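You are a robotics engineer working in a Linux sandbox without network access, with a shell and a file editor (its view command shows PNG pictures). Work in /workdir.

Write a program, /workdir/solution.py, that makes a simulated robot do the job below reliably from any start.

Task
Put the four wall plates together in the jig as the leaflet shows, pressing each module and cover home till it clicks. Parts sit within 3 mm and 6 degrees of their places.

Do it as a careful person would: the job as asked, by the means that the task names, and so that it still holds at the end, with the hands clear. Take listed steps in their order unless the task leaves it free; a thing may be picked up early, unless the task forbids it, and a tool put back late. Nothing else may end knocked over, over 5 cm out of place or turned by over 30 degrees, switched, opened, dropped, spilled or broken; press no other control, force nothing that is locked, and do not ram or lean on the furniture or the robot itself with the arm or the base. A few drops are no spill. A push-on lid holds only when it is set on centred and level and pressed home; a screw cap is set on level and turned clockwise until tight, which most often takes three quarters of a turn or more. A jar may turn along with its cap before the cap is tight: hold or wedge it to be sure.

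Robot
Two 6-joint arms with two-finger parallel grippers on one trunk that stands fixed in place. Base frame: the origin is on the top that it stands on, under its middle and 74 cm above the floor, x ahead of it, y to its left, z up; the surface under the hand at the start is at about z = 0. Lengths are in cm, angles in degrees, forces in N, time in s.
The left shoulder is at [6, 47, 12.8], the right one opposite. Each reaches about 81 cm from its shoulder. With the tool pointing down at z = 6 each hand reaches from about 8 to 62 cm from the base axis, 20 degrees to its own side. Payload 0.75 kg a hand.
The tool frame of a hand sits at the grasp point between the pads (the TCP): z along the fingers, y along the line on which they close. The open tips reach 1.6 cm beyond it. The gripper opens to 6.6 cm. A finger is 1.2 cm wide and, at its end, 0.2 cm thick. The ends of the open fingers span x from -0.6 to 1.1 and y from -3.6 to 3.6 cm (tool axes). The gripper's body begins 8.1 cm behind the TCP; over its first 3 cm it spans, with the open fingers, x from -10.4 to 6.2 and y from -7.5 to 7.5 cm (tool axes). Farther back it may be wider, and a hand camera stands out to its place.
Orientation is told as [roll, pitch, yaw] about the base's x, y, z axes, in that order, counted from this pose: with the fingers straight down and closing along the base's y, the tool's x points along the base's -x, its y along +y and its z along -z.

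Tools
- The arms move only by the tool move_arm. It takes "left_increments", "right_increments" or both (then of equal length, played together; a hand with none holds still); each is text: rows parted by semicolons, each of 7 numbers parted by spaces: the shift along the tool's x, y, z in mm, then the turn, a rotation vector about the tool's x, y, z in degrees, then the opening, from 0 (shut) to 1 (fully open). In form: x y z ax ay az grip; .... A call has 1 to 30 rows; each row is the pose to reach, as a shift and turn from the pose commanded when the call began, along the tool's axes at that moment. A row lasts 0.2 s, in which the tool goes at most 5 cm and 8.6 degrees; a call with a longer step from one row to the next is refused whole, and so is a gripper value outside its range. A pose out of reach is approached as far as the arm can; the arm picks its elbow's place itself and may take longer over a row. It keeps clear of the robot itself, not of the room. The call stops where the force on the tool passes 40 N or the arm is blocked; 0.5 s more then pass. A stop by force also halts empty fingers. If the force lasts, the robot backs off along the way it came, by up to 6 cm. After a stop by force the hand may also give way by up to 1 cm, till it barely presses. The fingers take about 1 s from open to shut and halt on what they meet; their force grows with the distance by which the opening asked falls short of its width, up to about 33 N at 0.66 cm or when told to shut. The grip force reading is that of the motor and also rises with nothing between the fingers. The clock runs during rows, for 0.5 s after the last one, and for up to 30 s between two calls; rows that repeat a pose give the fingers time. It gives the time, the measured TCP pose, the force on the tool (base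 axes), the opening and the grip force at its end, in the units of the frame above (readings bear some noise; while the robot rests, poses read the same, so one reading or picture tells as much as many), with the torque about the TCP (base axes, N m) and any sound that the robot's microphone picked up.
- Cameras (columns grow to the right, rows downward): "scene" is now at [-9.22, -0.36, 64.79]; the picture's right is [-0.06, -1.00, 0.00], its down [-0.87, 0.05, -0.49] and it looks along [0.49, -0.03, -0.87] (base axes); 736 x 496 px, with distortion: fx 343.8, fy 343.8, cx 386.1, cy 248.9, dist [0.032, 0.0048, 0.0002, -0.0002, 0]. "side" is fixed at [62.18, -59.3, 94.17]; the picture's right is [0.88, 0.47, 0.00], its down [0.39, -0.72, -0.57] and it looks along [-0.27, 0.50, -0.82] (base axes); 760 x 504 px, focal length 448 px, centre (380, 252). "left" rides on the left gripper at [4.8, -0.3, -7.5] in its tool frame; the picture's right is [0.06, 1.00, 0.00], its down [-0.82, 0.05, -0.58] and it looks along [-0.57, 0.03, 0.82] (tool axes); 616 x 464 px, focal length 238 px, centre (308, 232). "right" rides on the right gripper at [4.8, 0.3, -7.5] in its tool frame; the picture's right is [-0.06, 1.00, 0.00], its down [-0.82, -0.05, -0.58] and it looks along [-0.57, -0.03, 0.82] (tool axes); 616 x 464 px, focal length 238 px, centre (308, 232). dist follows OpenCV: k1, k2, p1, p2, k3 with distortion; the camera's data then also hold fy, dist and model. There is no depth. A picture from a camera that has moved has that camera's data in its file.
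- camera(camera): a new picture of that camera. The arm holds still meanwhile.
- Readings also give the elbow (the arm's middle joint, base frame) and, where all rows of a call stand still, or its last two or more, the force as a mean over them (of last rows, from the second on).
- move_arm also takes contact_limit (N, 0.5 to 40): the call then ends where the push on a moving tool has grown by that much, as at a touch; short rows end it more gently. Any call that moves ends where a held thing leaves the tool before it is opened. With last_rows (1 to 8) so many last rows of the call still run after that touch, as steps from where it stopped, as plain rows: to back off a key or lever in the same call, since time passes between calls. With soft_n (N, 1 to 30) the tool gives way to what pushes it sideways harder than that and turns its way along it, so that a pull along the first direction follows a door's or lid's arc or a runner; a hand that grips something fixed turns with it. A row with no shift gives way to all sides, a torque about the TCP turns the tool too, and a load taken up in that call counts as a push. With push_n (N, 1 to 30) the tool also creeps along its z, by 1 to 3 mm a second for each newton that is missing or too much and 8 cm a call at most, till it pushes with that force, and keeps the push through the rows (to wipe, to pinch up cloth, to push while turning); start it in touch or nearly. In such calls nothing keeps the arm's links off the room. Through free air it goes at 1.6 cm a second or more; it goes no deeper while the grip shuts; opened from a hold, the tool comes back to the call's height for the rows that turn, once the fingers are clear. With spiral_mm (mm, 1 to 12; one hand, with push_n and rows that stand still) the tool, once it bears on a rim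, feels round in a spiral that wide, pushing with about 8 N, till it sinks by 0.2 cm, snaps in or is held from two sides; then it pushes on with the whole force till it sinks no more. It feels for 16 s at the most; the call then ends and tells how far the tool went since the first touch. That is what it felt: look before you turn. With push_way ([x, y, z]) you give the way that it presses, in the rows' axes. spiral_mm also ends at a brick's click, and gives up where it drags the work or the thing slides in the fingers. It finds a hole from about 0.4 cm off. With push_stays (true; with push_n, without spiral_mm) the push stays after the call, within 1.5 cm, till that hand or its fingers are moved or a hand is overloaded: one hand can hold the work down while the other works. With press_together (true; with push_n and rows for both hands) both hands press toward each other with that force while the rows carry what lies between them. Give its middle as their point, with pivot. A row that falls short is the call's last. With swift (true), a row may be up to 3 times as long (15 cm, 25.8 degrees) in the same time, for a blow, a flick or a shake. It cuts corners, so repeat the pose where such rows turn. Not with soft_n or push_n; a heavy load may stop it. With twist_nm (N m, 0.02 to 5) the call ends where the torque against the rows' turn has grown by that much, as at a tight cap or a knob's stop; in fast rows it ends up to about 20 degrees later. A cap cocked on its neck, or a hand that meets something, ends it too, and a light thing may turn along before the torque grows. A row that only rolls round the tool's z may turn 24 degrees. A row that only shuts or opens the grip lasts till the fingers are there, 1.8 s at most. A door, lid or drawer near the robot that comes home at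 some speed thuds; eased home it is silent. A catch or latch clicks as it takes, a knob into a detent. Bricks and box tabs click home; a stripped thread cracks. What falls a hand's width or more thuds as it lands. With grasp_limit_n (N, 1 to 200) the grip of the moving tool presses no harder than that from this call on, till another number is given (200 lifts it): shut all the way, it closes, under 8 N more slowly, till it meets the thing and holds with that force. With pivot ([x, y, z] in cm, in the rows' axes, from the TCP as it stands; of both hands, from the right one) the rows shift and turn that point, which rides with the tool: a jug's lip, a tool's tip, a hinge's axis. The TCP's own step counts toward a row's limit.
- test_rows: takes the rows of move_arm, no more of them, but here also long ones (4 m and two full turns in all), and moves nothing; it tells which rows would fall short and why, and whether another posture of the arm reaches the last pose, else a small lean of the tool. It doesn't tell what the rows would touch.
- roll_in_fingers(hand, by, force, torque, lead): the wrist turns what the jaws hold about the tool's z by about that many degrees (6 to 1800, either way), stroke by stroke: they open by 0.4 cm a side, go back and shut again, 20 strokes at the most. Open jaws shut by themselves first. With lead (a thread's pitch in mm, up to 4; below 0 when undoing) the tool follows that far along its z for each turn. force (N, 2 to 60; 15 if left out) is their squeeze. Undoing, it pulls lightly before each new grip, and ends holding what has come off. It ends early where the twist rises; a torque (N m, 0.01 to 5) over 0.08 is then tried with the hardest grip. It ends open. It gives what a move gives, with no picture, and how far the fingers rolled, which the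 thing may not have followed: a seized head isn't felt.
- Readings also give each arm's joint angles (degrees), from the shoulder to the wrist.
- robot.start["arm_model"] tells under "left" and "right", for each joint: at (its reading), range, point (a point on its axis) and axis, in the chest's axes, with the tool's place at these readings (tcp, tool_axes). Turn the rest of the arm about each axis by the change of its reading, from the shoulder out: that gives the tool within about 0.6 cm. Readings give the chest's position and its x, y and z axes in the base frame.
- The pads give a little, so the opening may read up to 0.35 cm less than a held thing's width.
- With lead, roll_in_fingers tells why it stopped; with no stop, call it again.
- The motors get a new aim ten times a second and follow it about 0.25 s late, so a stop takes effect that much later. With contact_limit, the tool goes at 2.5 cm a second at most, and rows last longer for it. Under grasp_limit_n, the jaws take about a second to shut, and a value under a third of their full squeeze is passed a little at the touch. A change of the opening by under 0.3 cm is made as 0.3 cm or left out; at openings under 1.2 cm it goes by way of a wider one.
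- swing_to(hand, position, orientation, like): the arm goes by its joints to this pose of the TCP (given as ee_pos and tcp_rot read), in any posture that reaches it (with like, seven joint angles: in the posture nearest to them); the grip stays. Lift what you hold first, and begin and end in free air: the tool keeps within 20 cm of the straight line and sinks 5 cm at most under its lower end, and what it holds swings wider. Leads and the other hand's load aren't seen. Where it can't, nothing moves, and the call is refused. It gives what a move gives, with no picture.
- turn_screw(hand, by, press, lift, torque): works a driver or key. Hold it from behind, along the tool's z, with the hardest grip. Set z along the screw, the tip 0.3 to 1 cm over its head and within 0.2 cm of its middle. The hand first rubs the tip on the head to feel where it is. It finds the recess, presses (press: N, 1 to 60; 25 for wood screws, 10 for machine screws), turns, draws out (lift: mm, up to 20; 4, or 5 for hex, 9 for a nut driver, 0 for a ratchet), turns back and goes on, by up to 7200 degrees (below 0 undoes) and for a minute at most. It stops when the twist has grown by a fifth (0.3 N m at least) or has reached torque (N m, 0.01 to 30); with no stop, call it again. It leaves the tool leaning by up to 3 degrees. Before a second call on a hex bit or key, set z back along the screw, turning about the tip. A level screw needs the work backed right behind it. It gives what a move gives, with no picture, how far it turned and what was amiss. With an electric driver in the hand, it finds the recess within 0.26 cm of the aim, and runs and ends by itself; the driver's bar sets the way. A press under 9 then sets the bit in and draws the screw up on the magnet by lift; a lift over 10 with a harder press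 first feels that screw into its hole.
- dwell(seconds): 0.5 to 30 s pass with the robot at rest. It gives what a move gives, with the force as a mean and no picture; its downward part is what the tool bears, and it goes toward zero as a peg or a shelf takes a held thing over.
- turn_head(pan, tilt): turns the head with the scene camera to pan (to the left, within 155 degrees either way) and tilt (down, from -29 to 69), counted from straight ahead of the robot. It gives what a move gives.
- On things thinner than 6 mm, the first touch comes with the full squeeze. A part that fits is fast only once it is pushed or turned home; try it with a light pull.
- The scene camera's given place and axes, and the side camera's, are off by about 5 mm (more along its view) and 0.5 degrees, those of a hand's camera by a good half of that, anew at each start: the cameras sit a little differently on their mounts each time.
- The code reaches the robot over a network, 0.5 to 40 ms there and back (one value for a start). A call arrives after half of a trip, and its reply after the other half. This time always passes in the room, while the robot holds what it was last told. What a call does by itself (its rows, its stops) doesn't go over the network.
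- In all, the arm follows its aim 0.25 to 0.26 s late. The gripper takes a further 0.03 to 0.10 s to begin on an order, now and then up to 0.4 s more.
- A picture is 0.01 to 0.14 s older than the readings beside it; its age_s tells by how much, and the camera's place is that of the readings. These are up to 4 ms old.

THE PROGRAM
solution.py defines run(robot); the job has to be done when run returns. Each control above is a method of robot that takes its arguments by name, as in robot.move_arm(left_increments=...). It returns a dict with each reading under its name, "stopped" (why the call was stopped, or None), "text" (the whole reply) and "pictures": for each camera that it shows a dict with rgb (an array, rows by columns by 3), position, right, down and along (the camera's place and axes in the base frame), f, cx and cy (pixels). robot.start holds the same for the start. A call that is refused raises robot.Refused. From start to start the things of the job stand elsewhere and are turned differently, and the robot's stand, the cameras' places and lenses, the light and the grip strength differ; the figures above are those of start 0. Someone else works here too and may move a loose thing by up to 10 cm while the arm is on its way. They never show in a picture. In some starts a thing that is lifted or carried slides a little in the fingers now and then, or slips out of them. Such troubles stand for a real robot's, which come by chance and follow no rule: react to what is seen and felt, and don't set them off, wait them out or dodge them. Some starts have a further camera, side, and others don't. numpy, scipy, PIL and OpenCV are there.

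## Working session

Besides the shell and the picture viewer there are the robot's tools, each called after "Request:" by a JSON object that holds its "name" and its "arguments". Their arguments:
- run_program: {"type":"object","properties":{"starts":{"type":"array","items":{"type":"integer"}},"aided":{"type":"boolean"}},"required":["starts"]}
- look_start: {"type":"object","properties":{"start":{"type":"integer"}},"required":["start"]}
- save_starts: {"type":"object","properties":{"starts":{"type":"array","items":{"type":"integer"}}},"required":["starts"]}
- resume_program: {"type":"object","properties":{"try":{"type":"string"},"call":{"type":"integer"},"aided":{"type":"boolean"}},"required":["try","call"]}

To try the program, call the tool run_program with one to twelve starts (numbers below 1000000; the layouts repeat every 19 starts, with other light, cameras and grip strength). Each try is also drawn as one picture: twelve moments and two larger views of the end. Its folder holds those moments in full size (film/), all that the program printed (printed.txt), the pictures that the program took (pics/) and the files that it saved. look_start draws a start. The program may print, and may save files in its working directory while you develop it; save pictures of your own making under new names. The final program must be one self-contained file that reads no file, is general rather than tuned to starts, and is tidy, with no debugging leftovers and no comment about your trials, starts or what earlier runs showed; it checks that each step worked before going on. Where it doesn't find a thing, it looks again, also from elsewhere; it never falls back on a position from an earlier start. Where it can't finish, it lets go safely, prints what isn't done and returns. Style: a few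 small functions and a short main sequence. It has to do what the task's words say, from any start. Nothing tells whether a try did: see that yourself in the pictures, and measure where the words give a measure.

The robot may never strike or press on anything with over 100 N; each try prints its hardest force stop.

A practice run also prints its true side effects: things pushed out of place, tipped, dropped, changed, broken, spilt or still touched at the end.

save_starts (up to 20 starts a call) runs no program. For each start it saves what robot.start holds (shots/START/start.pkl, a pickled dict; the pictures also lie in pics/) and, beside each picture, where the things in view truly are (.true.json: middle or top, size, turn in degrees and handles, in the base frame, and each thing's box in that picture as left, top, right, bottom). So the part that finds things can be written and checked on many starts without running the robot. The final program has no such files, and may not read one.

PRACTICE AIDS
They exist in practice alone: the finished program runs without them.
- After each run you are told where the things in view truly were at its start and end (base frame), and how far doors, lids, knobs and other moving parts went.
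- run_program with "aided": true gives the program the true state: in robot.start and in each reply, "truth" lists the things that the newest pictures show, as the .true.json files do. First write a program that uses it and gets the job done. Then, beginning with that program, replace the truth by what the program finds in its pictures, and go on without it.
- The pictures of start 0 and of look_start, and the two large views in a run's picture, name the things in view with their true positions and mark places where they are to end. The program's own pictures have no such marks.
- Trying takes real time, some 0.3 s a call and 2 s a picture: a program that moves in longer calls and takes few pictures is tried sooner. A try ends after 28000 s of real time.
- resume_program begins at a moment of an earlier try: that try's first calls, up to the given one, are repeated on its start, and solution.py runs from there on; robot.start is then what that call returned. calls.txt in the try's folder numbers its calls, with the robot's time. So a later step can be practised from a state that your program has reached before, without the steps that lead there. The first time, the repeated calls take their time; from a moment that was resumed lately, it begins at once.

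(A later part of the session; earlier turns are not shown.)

```bash
cd /workdir; ls; wc -l src/*; cat mk.sh; cat src/a_geo.py src/b_shapes.py
```

```text
base.py
crop.py
dev.py
e4.py
e5.py
kin.py
lib.py
mk.sh
old
pics
runs
shots
solution.py
src
start0
tmp
vis0.py
  150 src/a_geo.py
  125 src/b_shapes.py
  194 src/c_view.py
  151 src/d_hand.py
  149 src/e_find.py
  203 src/f_plan.py
  972 total
#!/bin/bash
cat "$@" > /workdir/solution.py
"""Puts four wall plates together in the jig. Lengths are in cm, angles in degrees, poses are 4 x 4 matrices."""
from functools import cached_property
from itertools import product

import cv2
import numpy as np
from scipy.optimize import least_squares
from scipy.spatial.transform import Rotation

# What the leaflet shows, from left to right: frame, modules from far to near, cover.
PLATES = [('grey', ('switch', 'bell', 'switch'), 'white'),
          ('orange', ('dimmer', 'socket', 'dimmer'), 'green'),
          ('teal', ('socket', 'switch', 'socket'), 'blue'),
          ('purple', ('switch', 'socket', 'switch'), 'pink')]


# ---------------------------------------------------------------- poses

def pose(x=0., y=0., z=0., rx=0., ry=0., rz=0.):
    """A shift and a rotation vector as a matrix."""
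    T = np.eye(4)
    T[:3, :3] = cv2.Rodrigues(np.radians([rx, ry, rz]).astype(float))[0]
    T[:3, 3] = x, y, z
    return T


def unpose(T):
    return np.r_[T[:3, 3], Rotation.from_matrix(T[:3, :3]).as_rotvec(degrees=True)]


def frame(position, axes):
    T = np.eye(4)
    T[:3, :3], T[:3, 3] = axes, position
    return T


def inv(T):
    return frame(-T[:3, :3].T @ T[:3, 3], T[:3, :3].T)


def apply(T, points):
    return points @ T[:3, :3].T + T[:3, 3]


def norm(v):
    return np.linalg.norm(v, axis=-1)


def gap(A, B):
    """Shift and turn that lead from pose A to pose B, in base axes."""
    return np.r_[B[:3, 3] - A[:3, 3], unpose(B @ inv(A))[3:]]


def heading(v):
    return np.degrees(np.arctan2(v[1], v[0]))


def wrap(angle, period=360):
    return (angle + period / 2) % period - period / 2


def grid(reach, step, axes=((1, 0, 0), (0, 1, 0))):
    """Shifts that fill a disc."""
    ticks = np.arange(-int(reach / step), int(reach / step) + 1) * step
    spots = np.array(list(product(ticks, ticks)))
    return spots[norm(spots) <= reach + 1e-6] @ np.array(axes, float)


def raised(T, height):
    return pose(z=height) @ T


DOWN = pose(ry=180)
HALF_TURN = pose(rz=180)


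# ---------------------------------------------------------------- arm geometry

SIDE = {'left': 1, 'right': -1}
LOW = np.array([-100, -95, 5, -105, 12, -164])
HIGH = np.array([100, 66, 172, 105, 119, 164])
UPPER_ARM, FOREARM, HAND = np.array([5.955, 0, 30]), 30, 19.97


def shoulder(hand):
    return np.array([6, 47 * SIDE[hand], 12.8])


def spin(axis, angle):
    c, s = np.cos(np.radians(angle)), np.sin(np.radians(angle))
    return np.array([[c, 0, s], [0, 1, 0], [-s, 0, c]] if axis == 'y' else [[c, -s, 0], [s, c, 0], [0, 0, 1]])


def chain(hand, q):
    """The tool's pose, and a point and the axis of each joint."""
    waist = spin('z', q[0])
    elbow = shoulder(hand) + waist @ spin('y', q[1]) @ UPPER_ARM
    fore = waist @ spin('y', q[1] + q[2])
    wrist = elbow + FOREARM * fore[:, 2]
    rolled = fore @ spin('z', q[3])
    tool = rolled @ spin('y', q[4]) @ spin('z', q[5])
    return (frame(wrist + HAND * tool[:, 2], tool), np.array([shoulder(hand)] * 2 + [elbow] + [wrist] * 3),
            np.array([waist[:, 2], waist[:, 1], waist[:, 1], fore[:, 2], rolled[:, 1], tool[:, 2]]))


def forward(hand, q):
    return chain(hand, q)[0]


def wrist_of(hand, T):
    """The wrist's place from the shoulder, for one tool pose or many."""
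    return T[..., :3, 3] - HAND * T[..., :3, 2] - shoulder(hand)


def inverse(hand, T):
    """Joint angles for one tool pose or many, with the elbow up; beyond its reach the arm is stretched."""
    wrist = wrist_of(hand, T)
    upper, lean = norm(UPPER_ARM), np.arctan2(UPPER_ARM[0], UPPER_ARM[2])
    cosine = np.clip((norm(wrist) ** 2 - upper ** 2 - FOREARM ** 2) / (2 * upper * FOREARM), -1, 1)
    bend, waist = np.arccos(cosine), np.arctan2(wrist[..., 1], wrist[..., 0])
    rise = np.arctan2(norm(wrist[..., :2]), wrist[..., 2]) - np.arctan2(FOREARM * np.sin(bend), upper + FOREARM * cosine)
    cw, sw, cp, sp = np.cos(waist), np.sin(waist), np.cos(rise + bend), np.sin(rise + bend)
    fore = np.stack([cw * cp, sw * cp, -sp, -sw, cw, 0 * cw, cw * sp, sw * sp, cp], -1).reshape(*cw.shape, 3, 3)
    M = fore @ T[..., :3, :3]
    return np.degrees(np.stack([waist, rise - lean, bend + lean, np.arctan2(M[..., 1, 2], M[..., 0, 2]),
                                np.arccos(np.clip(M[..., 2, 2], -1, 1)), np.arctan2(M[..., 2, 1], -M[..., 2, 0])], -1))


def strain(hand, T):
    """How awkward tool poses are for an arm: 0 when easy, infinite when it can't take them or rise from them."""
    q, wrist = inverse(hand, T), wrist_of(hand, T)
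    stretch = norm(wrist + [0, 0, 1] * np.maximum(0, 7.5 - T[..., 2:3, 3]))
    from_foot = [norm(p[..., :2]) for p in (wrist, wrist + HAND / 2 * T[..., :3, 2], wrist + HAND * T[..., :3, 2])]
    possible = ((q > LOW) & (q < HIGH)).all(-1) & (stretch < 59.9) & (-SIDE[hand] * q[..., 0] < 76) & \
        (from_foot[0] > 12) & (from_foot[1] > 15) & (from_foot[2] > 12.5)
    cost = .4 * np.maximum(0, stretch - 57) + .5 * np.maximum(0, 20 - np.minimum(from_foot[1], from_foot[0] + 4)) + \
        .3 * np.maximum(0, -SIDE[hand] * q[..., 0] - 73) + .04 * np.maximum(0, 25 - q[..., 4]) + abs(q[..., 3]) / 200
    return np.where(possible, cost, np.inf)


def weight_torques(hand, q):
    """What the links' weights load each joint with, in N m."""
    T, points, axes = chain(hand, q)
    links = [(.8, (points[0] + points[2]) / 2, 2), (.75, (points[2] + points[3]) / 2, 3),
             (.15, points[3] + 5 * T[:3, 2], 5), (.6, T[:3, 3] - T[:3, :3] @ [1, 0, 10], 6)]
    torques = np.zeros(6)
    for mass, middle, joints in links:
        lever = middle - points[:joints]
        torques[:joints] += .0981 * mass * (axes[:joints, 1] * lever[:, 0] - axes[:joints, 0] * lever[:, 1])
    return torques


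# ---------------------------------------------------------------- shapes of the things

JIG_TOP, POCKET_PITCH, SLOT_PITCH = 2.4, 8.6, 2.3
FLANGE = 1.3          # height of a frame's flange above its bottom
MODULE_BODY, MODULE_TOP = 2.1, 3.05


def box(length, width, z0, z1, x=0., y=0.):
    return [[x - length / 2, y - width / 2, z0], [x + length / 2, y + width / 2, z1]]


def ring(length, width, inner_length, inner_width, z0, z1, y=0.):
    return [b for s in (-1, 1) for b in (
        box((length - inner_length) / 2, inner_width, z0, z1, s * (length + inner_length) / 4, y),
        box(length, (width - inner_width) / 2, z0, z1, 0, y + s * (width + inner_width) / 4))]


def outline(length, width, z, x=0., y=0.):
    corners = [[x + a * length / 2, y + b * width / 2, z] for a, b in ((-1, -1), (1, -1), (1, 1), (-1, 1))]
    return [[corners[i - 1], corners[i]] for i in range(4)]


def posts(length, width, z0, z1, y=0.):
    return [[a, b] for (a, _), (b, _) in zip(outline(length, width, z0, 0, y), outline(length, width, z1, 0, y))]


def wire(length, width, z0, z1):
    return outline(length, width, z0) + outline(length, width, z1) + posts(length, width, z0, z1)


def crosses(points, eye, boxes):
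    """Whether a box lies between each point and the eye."""
    ray = (eye - points)[:, None] + 1e-9
    a, b = (boxes[:, 0] + .02 - points[:, None]) / ray, (boxes[:, 1] - .02 - points[:, None]) / ray
    enter, leave = np.minimum(a, b).max(2), np.maximum(a, b).min(2)
    return ((enter < leave) & (leave > 0) & (enter < 1)).any(1)


def depth_in(points, boxes):
    """How deep each point lies in a set of boxes; below zero, how far outside."""
    beyond = np.maximum(boxes[:, 0] - points[..., None, :], points[..., None, :] - boxes[:, 1])
    return -(norm(np.maximum(beyond, 0)) + np.minimum(beyond.max(-1), 0)).min(-1)


def face_samples(block, spacing):
    """Rows of point, normal and area that cover a box."""
    size, rows = block[1] - block[0], []
    counts = np.maximum(1, np.round(size / spacing)).astype(int)
    for axis, end in product(range(3), range(2)):
        ticks = [[end] if i == axis else (np.arange(n) + .5) / n for i, n in enumerate(counts)]
        points = block[0] + size * np.stack(np.meshgrid(*ticks), -1).reshape(-1, 3)
        facing = [*np.eye(3)[axis] * (2 * end - 1), np.delete(size / counts, axis).prod()]
        rows.append(np.c_[points, np.tile(facing, (len(points), 1))])
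    return np.concatenate(rows)


class Shape:
    """Painted boxes, with points on their edges and faces to look for in pictures."""

    def __init__(self, kind, painted, lines, spacing):
        self.kind, self.lines = kind, lines
        self.boxes = np.array([b for _, blocks in painted for b in blocks], float)
        self.bounds = np.array([self.boxes[:, 0].min(0), self.boxes[:, 1].max(0)])
        self.middle = self.bounds.mean(0)
        self.corners = np.array([c for b in self.boxes for c in product(*b.T)])
        runs = [(a, b, max(1, round(norm(b - a) / spacing))) for a, b in np.array(lines, float)]
        self.edge = np.array([a + (b - a) * (i + .5) / n for a, b, n in runs for i in range(n)])
        self.along = np.array([(b - a) / norm(b - a) for a, b, n in runs for _ in range(n)])
        rows = np.array([[*row, PAINTS.index(paint)] for paint, blocks in painted if paint
                         for b in np.array(blocks, float) for row in face_samples(b, 2 * spacing)]).reshape(-1, 8)
        rows = rows[depth_in(rows[:, :3] + .01 * rows[:, 3:6], self.boxes) < 0]
        self.skin, self.normal, self.area, self.paint = rows[:, :3], rows[:, 3:6], rows[:, 6], rows[:, 7].astype(int)
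        self.cloud = np.concatenate([face_samples(b, .13)[:, :3] for b in self.boxes])


def frame_shape(paint):
    bars = [s * SLOT_PITCH / 2 for s in (-1, 1)]
    blocks = ring(9.8, 5.2, 6.62, 3.9, FLANGE, 2) + ring(7.2, 4.5, 6.62, 3.9, 0, FLANGE)
    lines = wire(9.8, 5.2, FLANGE, 2) + outline(6.62, 3.9, 2) + outline(6.62, 3.9, 0) + outline(7.2, 4.5, 0)
    lines += [line for x in bars for line in outline(.28, 3.9, 1.9, x)[::2]]
    return Shape('frame', [(paint, blocks + [box(.28, 3.9, 0, 1.9, x) for x in bars])], lines, .4)


def module_shape(paint, control=None, size=(.1, .1, .01)):
    painted = [('body', [box(1.82, 3.73, 0, MODULE_BODY)]), (paint, [box(2.18, 4.18, MODULE_BODY, MODULE_TOP)]),
               (control, [box(*size[:2], MODULE_TOP, MODULE_TOP + size[2])])]
    lines = wire(2.18, 4.18, MODULE_BODY, MODULE_TOP) + outline(1.82, 3.73, 0) + posts(1.82, 3.73, 0, MODULE_BODY)
    return Shape('module', painted, lines, .25)


def cover_shape(paint):
    blocks = ring(11, 6, 7.1, 4.4, .75, 1.2) + ring(11, 6, 10.1, 5.45, 0, .75)
    return Shape('cover', [(paint, blocks)], wire(11, 6, 0, 1.2) + outline(7.1, 4.4, 1.2), .4)


def jig_shape():
    pockets = [(1.5 - i) * POCKET_PITCH for i in range(4)]
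    blocks = [b for y in pockets for b in ring(14.15, POCKET_PITCH, 7.42, 4.7, 0, JIG_TOP, y)]
    lines = outline(14.15, 4 * POCKET_PITCH, JIG_TOP) + posts(14.15, 4 * POCKET_PITCH, 0, JIG_TOP)
    return Shape('jig', [(None, blocks)], lines + [e for y in pockets for e in outline(7.42, 4.7, JIG_TOP, 0, y)], .5)


def bench_shape():
    """The jig with its two tabs and the four rails beside it."""
    jig, rails = jig_shape(), [box(1.1, 20.7, 0, 1.2, x, -34.1) for x in (-2.7, 5.7, 12.3, 20.7)]
    tabs = [box(2.4, 2, 0, .6, 0, s * 18.2) for s in (-1, 1)]
    lines = [np.array(e) + [x, -34.1, 0] for x in (-2.7, 5.7, 12.3, 20.7) for e in wire(1.1, 20.7, 0, 1.2)]
    return Shape('bench', [(None, [*jig.boxes, *rails, *tabs])], jig.lines + lines, .5)


# Brightness and two hue measures of each paint against the table's wood: on a lit top, and on a side.
COLOURS = {'grey': ((-.1, -.085, -.155), (-.7, -.06, -.12)), 'orange': ((-.23, .33, .29), (-.75, .34, .15)),
           'teal': ((-.3, -.54, -.135), (-.85, -.33, -.1)), 'purple': ((-.24, .09, -.49), (-.75, .05, -.37)),
           'white': ((.25, -.07, -.125), (-.07, -.03, -.07)), 'green': ((-.14, -.29, .135), (-.5, -.2, .12)),
           'blue': ((-.11, -.355, -.38), (-.4, -.25, -.32)), 'pink': ((-.08, .2, -.12), (-.4, .2, -.07)),
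           'red': ((-.38, .59, -.065), (-.6, .42, -.03)), 'yellow': ((-.08, .055, .48), (-.48, .11, .39)),
           'black': ((-.68, -.055, -.145), (-.75, -.01, -.06)), 'body': ((-.34, -.07, -.155), (-.7, -.015, -.06))}
WOODS = [((0, .005, .01), (.15, .025, .04)), ((-.05, .045, .14), (.15, .03, .05)), ((-.55, .04, .07), (.3, .045, .09))]
PAINTS = list(COLOURS)
SHAPES = {'switch': module_shape('white', 'white', (1.6, 3.3, .35)), 'socket': module_shape('black'),
          'bell': module_shape('red', 'white', (1.2, 1.2, .35)), 'dimmer': module_shape('yellow', 'yellow', (1.4, 1.4, .95)),
          **{plate[0]: frame_shape(plate[0]) for plate in PLATES}, **{plate[2]: cover_shape(plate[2]) for plate in PLATES},
          'jig': jig_shape(), 'bench': bench_shape()}
```

```bash
cd /workdir; cat src/c_view.py src/d_hand.py
```

```text
# ---------------------------------------------------------------- pictures

def sample(image, pixels):
    found = cv2.remap(image, pixels.astype(np.float32), None, cv2.INTER_LINEAR, borderMode=cv2.BORDER_REPLICATE)
    return found.reshape(*pixels.shape[:2], -1)


class View:
    """A picture without distortion, the camera's pose, and which pixels are free of the robot."""

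    def __init__(self, picture, T):
        self.T, self.f = T, picture['f']
        self.centre = np.array([picture['cx'], picture['cy']]) - .5
        rgb = np.asarray(picture['rgb'])
        if 'dist' in picture:
            lens = lambda fy: np.array([[self.f, 0, self.centre[0]], [0, fy, self.centre[1]], [0, 0, 1]])
            rgb = cv2.undistort(rgb, lens(picture.get('fy', self.f)), np.array(picture['dist'], float), None, lens(self.f))
        self.rgb = rgb
        self.image = cv2.GaussianBlur(rgb.astype(np.float32), (0, 0), .7)
        self.free = np.pad(np.ones(np.array(rgb.shape[:2]) - 8, np.uint8), 4)
        self.ridges = {}

    def pixels(self, points):
        seen = apply(inv(self.T), points)
        return self.f * seen[..., :2] / np.maximum(seen[..., 2:], .5) + self.centre

    def ground(self, pixels, z):
        """Where the rays through these pixels meet a level plane."""
        rays = np.concatenate([pixels - self.centre, np.full(pixels.shape[:-1] + (1,), self.f)], -1) @ self.T[:3, :3].T
        return self.T[:3, 3] + rays * (z - self.T[2, 3]) / np.minimum(rays[..., 2:], -1e-3)

    def index(self, pixels):
        rows, columns = self.free.shape
        return np.clip(pixels[..., 1] + .5, 0, rows - 1).astype(np.int32) * columns + \
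            np.clip(pixels[..., 0] + .5, 0, columns - 1).astype(np.int32)

    def shows(self, points):
        return self.free.ravel()[self.index(self.pixels(points))] > 0

    def silhouette(self, bodies, grow=0):
        """The pixels that convex bodies, given by their corners, cover."""
        mask = np.zeros_like(self.free)
        for corners in bodies:
            cv2.fillConvexPoly(mask, cv2.convexHull(np.round(self.pixels(corners)).astype(np.int32)), 1)
        return cv2.dilate(mask, np.ones((2 * grow + 1,) * 2, np.uint8)) > 0

    @cached_property
    def colours(self):
        """Each pixel's brightness and two hue measures, as logarithms relative to the table's wood."""
        logs = np.log(self.image + 8)
        colours = logs @ np.array([[1 / 3, 1, 0], [1 / 3, -1, 1], [1 / 3, 0, -1]], np.float32)
        rows, columns = self.free.shape
        spots = self.ground(np.stack(np.meshgrid(np.arange(4, columns, 8), np.arange(4, rows, 8)), -1), 0)
        coarse, free = colours[4::8, 4::8], self.free[4::8, 4::8] > 0
        table = free & (abs(spots[..., 0] - 28) < 24) & (abs(spots[..., 1]) < 60)
        beside_jig = table & ((abs(spots[..., 0] - 29) > 11) | (abs(spots[..., 1]) > 24))
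        wood = np.median(coarse[next((m for m in (beside_jig, table) if m.sum() > 150), free)], 0)
        weight = ((norm((coarse - wood)[..., 1:]) < .06) & table & (coarse[..., 0] > wood[0] - .45)).astype(np.float32)
        blur = lambda a: cv2.GaussianBlur(a, (0, 0), 5)
        local = wood + blur((coarse - wood) * weight[..., None]) / (blur(weight)[..., None] + .01)
        return colours - cv2.resize(local, (columns, rows))

    @cached_property
    def paint_maps(self):
        """For each paint, lit and on a side, from 1 where a pixel has that paint to -1 where it has not."""
        colours = self.colours.reshape(-1, 3)

        def density(mean, spread):
            distance = np.square(colours - np.float32(mean)) @ np.float32(1 / np.square(spread))
            return np.float32(1 / np.prod(spread)) / np.square(np.square(1 + distance / 6))

        other, maps = sum(density(*wood) for wood in WOODS) / 2 + 12, []
        for top, side in COLOURS.values():
            spread = .025 + .15 * abs(np.array(top[1:]) - [-.07, -.14])
            lit = density(top, [.13, *spread])
            maps += [lit, density(side, [.25, *1.6 * spread]) + .15 * lit]
        return np.array([(m - other) / (m + other) * self.free.ravel() for m in maps])

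    def explain(self, shape, T):
        """Takes the pixels that this thing accounts for out of the search for others."""
        covered = self.silhouette(apply(T, shape.corners).reshape(-1, 8, 3), 1).ravel()
        own = self.paint_maps[[2 * p + k for p in set(shape.paint) for k in (0, 1)]][:, covered].max(0) > -.5
        at = np.flatnonzero(covered)[own]
        self.paint_maps[:, at] = np.minimum(self.paint_maps[:, at], -.3)

    def ridge_maps(self, width):
        """For eight directions, how near each pixel is to an edge that faces that way."""
        if width not in self.ridges:
            light = self.image.mean(2, keepdims=True) + 40
            gx, gy = (cv2.Sobel(self.image, -1, *order) / 8 / light for order in ((1, 0), (0, 1)))
            xx, xy, yy = (gx * gx).sum(2), (gx * gy).sum(2), (gy * gy).sum(2)
            maps = [np.maximum((xx - yy) * np.cos(t) + 2 * xy * np.sin(t), 0) / (xx + yy + .025 ** 2)
                    for t in np.arange(8, dtype=np.float32) * np.float32(np.pi / 4)]
            kernel = np.ones((width, width), np.uint8)
            self.ridges[width] = np.array([cv2.GaussianBlur(cv2.dilate(m * m * self.free, kernel), (0, 0), width / 2.5)
                                           for m in maps]).reshape(8, -1)
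        return self.ridges[width]

    def edges_of(self, shape, T, cover=()):
        """The shape's edge points that face the camera, with their pixels and normals in the picture."""
        points, along = apply(T, shape.edge), shape.along @ T[:3, :3].T
        keep = self.unhidden(points, [(shape, T), *cover])
        points, pixels = points[keep], self.pixels(points[keep])
        run = self.pixels(points + .05 * along[keep]) - pixels
        return points, pixels, run[:, ::-1] * [1, -1] / (norm(run)[:, None] + 1e-9)

    def unhidden(self, points, things):
        keep = apply(inv(self.T), points)[:, 2] > 1
        for shape, T in things:
            keep &= ~crosses(apply(inv(T), points), (inv(T) @ self.T)[:3, 3], shape.boxes)
        return keep

    def skin_of(self, shape, T, cover=()):
        """The shape's face points in sight, with their paints and the areas that they show."""
        points = apply(T, shape.skin)
        to_eye = self.T[:3, 3] - points
        normals = shape.normal @ T[:3, :3].T
        area = shape.area * (normals * to_eye).sum(1) / norm(to_eye)
        keep = area > 0
        keep[keep] = self.unhidden(points[keep], [(shape, T), *cover])
        return points[keep], (2 * shape.paint + (normals[:, 2] < .85))[keep], area[keep]

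    def nearest_edges(self, pixels, normals, reach):
        """Distance along each normal to the likeliest edge, and how far that edge can be trusted."""
        steps = np.arange(-reach - 1, reach + 1.01, .5)
        line = pixels[:, None] + steps[:, None] * normals[:, None]
        profile = sum(sample(self.image, line + k * normals[:, None, ::-1] * [1, -1]) for k in (-1.5, 0, 1.5)) / 3
        slope = norm(profile[:, 2:] - profile[:, :-2]) / (profile.mean((1, 2))[:, None] + 40)
        before, at, after, steps = slope[:, :-2], slope[:, 1:-1], slope[:, 2:], steps[2:-2]
        merit = (at >= before) * (at > after) * np.minimum(at, .15) * np.exp(-(steps / reach) ** 2)
        best = np.arange(len(pixels)), merit.argmax(1)
        a, b, c = before[best], at[best], after[best]
        offset = steps[best[1]] + np.clip(.25 * (a - c) / np.minimum(a - 2 * b + c, -1e-9), -.5, .5)
        return offset, np.clip((b - .015) / .04, 0, 1) * (merit[best] > 0)


def refine(view, shape, T, slack, reaches=(4, 3, 2, 2), cover=(), axes=np.eye(3)):
    """Fits the shape's edges to the picture, within the slack (three shifts, three turns) along the axes.
    Returns the pose and the share of the edges in sight that were met."""
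    start, pivot, x, met = T, frame(apply(T, shape.middle), axes), np.zeros(6), 0.
    prior = np.diag(1 / np.square(slack))
    for reach in reaches:
        points, pixels, normals = view.edges_of(shape, T, cover)
        keep = view.shows(points)
        if keep.sum() < 12:
            return T, 0.
        points, pixels, normals = points[keep], pixels[keep], normals[keep]
        offset, trust = view.nearest_edges(pixels, normals, reach)
        pull = np.c_[normals * view.f, -(normals * (pixels - view.centre)).sum(1)] / apply(inv(view.T), points)[:, 2:]
        pull = pull @ view.T[:3, :3].T
        J = np.c_[pull @ axes, np.radians(np.cross(points - apply(T, shape.middle), pull)) @ axes]
        step = np.zeros(6)
        for _ in range(5):
            weight = trust / (1 + (4 * (offset - J @ step) / reach) ** 2) * min(1, 60 / len(points)) * (2 / reach) ** 2
            step = np.linalg.solve(J.T @ (J * weight[:, None]) + prior, J.T @ (weight * offset) - prior @ x)
        x += step
        T = pivot @ pose(*x) @ inv(pivot) @ start
        met = np.mean(trust / (1 + (offset - J @ step) ** 4))
    return T, met


def search(view, shape, poses, shifts, count, width=3, cover=()):
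    """Tries each pose with each shift against the picture's edges and colours. Returns the best few."""
    ridges, to_camera, found = view.ridge_maps(width), inv(view.T), []
    moves = (shifts @ view.T[:3, :3]).astype(np.float32)[:, None]

    def look_up(points):
        seen = apply(to_camera, points).astype(np.float32) + moves
        return view.index(seen[..., :2] * (np.float32(view.f) / np.maximum(seen[..., 2:], .5)) + view.centre.astype(np.float32))

    for T in poses:
        points, _, normals = (a[::2] for a in view.edges_of(shape, T, cover))
        at = look_up(points)
        facing = np.round(heading(normals.T) / 22.5).astype(int) % 8
        score = ridges[facing, at].sum(1) / (view.free.ravel()[at].sum(1) + .15 * len(points) + 1)
        if len(shape.skin):
            points, paint, area = view.skin_of(shape, T, cover)
            score = score + view.paint_maps[paint, look_up(points)] @ area / (area.sum() + 1e-6)
        found.append((score.max(), pose(*shifts[score.argmax()]) @ T))
    return [T for _, T in sorted(found, key=lambda f: -f[0])[:count]]


def paint_match(view, shape, T, cover=()):
    points, paint, area = view.skin_of(shape, T, cover)
    return view.paint_maps[paint, view.index(view.pixels(points))] @ area / (area.sum() + 1e-6)


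def best_fit(view, shape, guesses, slack, reaches=(4, 3, 2, 2), cover=(), axes=np.eye(3)):
    """Refines each guess. Returns the best pose and its grade: up to 1 for edges, and up to 1 for colours."""
    fits = [refine(view, shape, T, slack, reaches, cover, axes) for T in guesses]
    return max(((T, met + (paint_match(view, shape, T, cover) if len(shape.skin) else 0)) for T, met in fits),
               key=lambda fit: fit[1])


# ---------------------------------------------------------------- the hands

FINGER = np.array([[.81, 0, 1.6], [-.12, 0, 1.6], [.81, .14, 1.6], [-2.26, .62, -4], [1.52, 1.83, -2],
                   [-2.9, .8, -5.7], [2.3, 1.2, -5.2], [2.3, 2.9, -5.2], [-2.9, 2.9, -5.7]])
TIP = np.array([.35, 0, 1.6])


def fingers(width):
    return [(FINGER + [0, width / 2 + .065, 0]) * [1, side, 1] for side in (1, -1)]


def nominal_mount(hand):
    along = np.array([-.574, .0347 * SIDE[hand], .8181])
    down = np.cross(along, [.0605 * SIDE[hand], .9982, 0])
    along, down = along / norm(along), down / norm(down)
    return frame([4.8, -.3 * SIDE[hand], -7.55], np.array([np.cross(down, along), down, along]).T)


def find_mount(picture, hand, width):
    """The camera's true place on the hand, from where it sees the fingers."""
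    view = View(picture, nominal_mount(hand))
    view.image = np.minimum(view.image, .6 * np.median(view.image))
    lines = [[f[a], f[b]] for f in fingers(width) for a, b in ((0, 1), (1, 3), (2, 4))]
    shape = Shape('fingers', [(None, [box(.01, .01, -.01, .01)])], lines, .12)
    shape.middle = view.T[:3, 3]
    tries = [pose(*view.T[:3, 2] * d) for d in np.arange(-1.05, 1.1, .15)]
    guesses = search(view, shape, tries, grid(.8, .04, view.T[:3, :2].T), 3)
    T, met = max((refine(view, shape, T, (.2, .2, .2, .2, .2, .2)) for T in guesses), key=lambda f: f[1])
    return inv(T) @ view.T, met


class Arm:
    """One arm: knows how its readings err, and moves so as to make up for the joints' sag and friction."""
    USUAL_OFFSETS, OFFSET_SPREAD = np.array([0, -.9, 1.1, 0, 0, 0]), np.array([1.3, .6, .5, 3.2, 1.4, 2.4])
    FLEX = np.array([0, .06, -.15, 0, 0, 0])

    def __init__(self, cell, hand):
        self.cell, self.hand = cell, hand
        self.offsets, self.mount = self.USUAL_OFFSETS, nominal_mount(hand)
        self.command, self.synced, self.grip = self.read, False, 1.

    @property
    def read(self):
        turn = Rotation.from_euler('xyz', self.cell.reading[self.hand + '_tcp_rot'], degrees=True).as_matrix()
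        return frame(self.cell.reading[self.hand + '_ee_pos'], turn) @ DOWN

    @property
    def width(self):
        return self.cell.reading[self.hand + '_width']

    @property
    def joints(self):
        return inverse(self.hand, self.read)

    @property
    def tool(self):
        """Where the tool truly is."""
        return forward(self.hand, self.joints + self.bias(self.joints))

    def bias(self, q):
        return self.offsets + self.FLEX * weight_torques(self.hand, q)

    def joints_for(self, T):
        q = inverse(self.hand, T)
        return q - self.bias(q)

    def lag(self, q, way):
        """By how much the joints come to rest off their command, having moved this way (-1 to 1)."""
        load = weight_torques(self.hand, q)
        sag = np.array([0, .12, -.16, 0, 0, 0]) + np.array([0, .152, .217, .8, 1, 0]) * load
        return sag - way * np.array([.23, .2 + .08 * abs(load[1]), .51, .18, .14, .38])

    def rows(self, poses):
        steps = [unpose(inv(self.command) @ T) * [10, 10, 10, 1, 1, 1] for T in poses]
        return {self.hand + '_increments': ';'.join(' '.join(f'{v:.3f}' for v in [*s, self.grip]) for s in steps)}

    def send(self, poses, **options):
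        """Plays commanded poses, putting in more where a step would be too long. Returns the last reply."""
        fine, last = [], self.command
        for T in poses:
            step = unpose(inv(last) @ T)
            count = int(max(norm(step[:3]) / 4.5, norm(step[3:]) / 8)) + 1
            fine += [last @ pose(*step * (i + 1) / count) for i in range(count)]
            last = T
        while fine:
            count = min(30, 1 + sum(norm(unpose(inv(self.command) @ T)[3:]) < 160 for T in fine[1:20]) + 10 * (len(fine) <= 30))
            chunk, fine = fine[:count], fine[count:]
            reply = self.cell.call('move_arm', **self.rows(chunk), **options)
            self.command = chunk[-1]
            if reply['stopped']:
                self.command, self.synced = self.read, False
                break
        return reply

    def follow(self, path, **options):
        """Goes along joint readings, first taking up the joints' slack."""
        start = self.joints
        way = np.clip((path[-1] - start) / .1, -1, 1)
        return self.send([forward(self.hand, q - self.lag(q, way)) for q in [start, *path]], **options)

    def slide(self, T, step=1.5, **options):
        """Goes straight to a true pose, by so many cm a row."""
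        start = self.tool
        way = unpose(inv(start) @ T)
        count = int(max(norm(way[:3]) / step, norm(way[3:]) / (4 * step))) + 1
        return self.follow([self.joints_for(start @ pose(*way * (i + 1) / count)) for i in range(count)], **options)

    def servo(self, T, within, tries=4):
        """Goes to a true pose and corrects until the fingertips are this near to their place."""
        for _ in range(tries):
            reply = self.slide(T)
            miss = apply(T, TIP) - apply(self.tool, TIP)
            if reply['stopped'] or (norm(miss[:2]) < within and abs(miss[2]) < 2 * within):
                break
        return reply

    def swing(self, T):
        """Goes to a true pose by an absolute order, which also makes the commanded pose known again."""
        q = self.joints_for(T)
        q = q - self.lag(q, np.clip((q - self.joints) / .1, -1, 1))
        T = forward(self.hand, q)
        like = np.insert(q * ([-1, 1, 1, -1, 1, -1] if self.hand == 'left' else 1), 2, 0)
        turn = Rotation.from_matrix((T @ DOWN)[:3, :3]).as_euler('xyz', degrees=True)
        reply = self.cell.call('swing_to', hand=self.hand, position=T[:3, 3].tolist(), orientation=turn.tolist(), like=like.tolist())
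        self.command, self.synced = (self.read, False) if reply['stopped'] else (T, True)

    def route(self, T):
        """Joint readings on the way to a true pose."""
        start, end = self.joints, self.joints_for(T)
        samples = [forward(self.hand, start + (end - start) * s) for s in np.linspace(0, 1, 9)]
        steps = np.array([gap(a, b) for a, b in zip(samples, samples[1:])])
        count = int(8 * max(norm(steps[:, :3]).max() / 4, norm(steps[:, 3:]).max() / 7.3)) + 1
        return [start + (end - start) * (i + 1) / count for i in range(count)]

    def meets_itself(self, poses):
        """Asks the robot whether its own body is in the way of these true poses."""
        route = self.route(poses[0])
        path = route[::-3][::-1][-25:] + [self.joints_for(T) for T in poses[1:]]
        return 'body' in self.cell.call('test_rows', **self.rows([forward(self.hand, q) for q in path]))['text']

    def set_width(self, width):
        self.grip = float(np.clip(width / 6.6, 0, 1))
        return self.send([self.command] * 2)

    def look(self):
        picture, tool = self.cell.picture(self.hand), self.tool
        view = View(picture, tool @ self.mount)
        view.free[view.silhouette([apply(tool, f) for f in fingers(self.width)], 3)] = 0
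        return view
```

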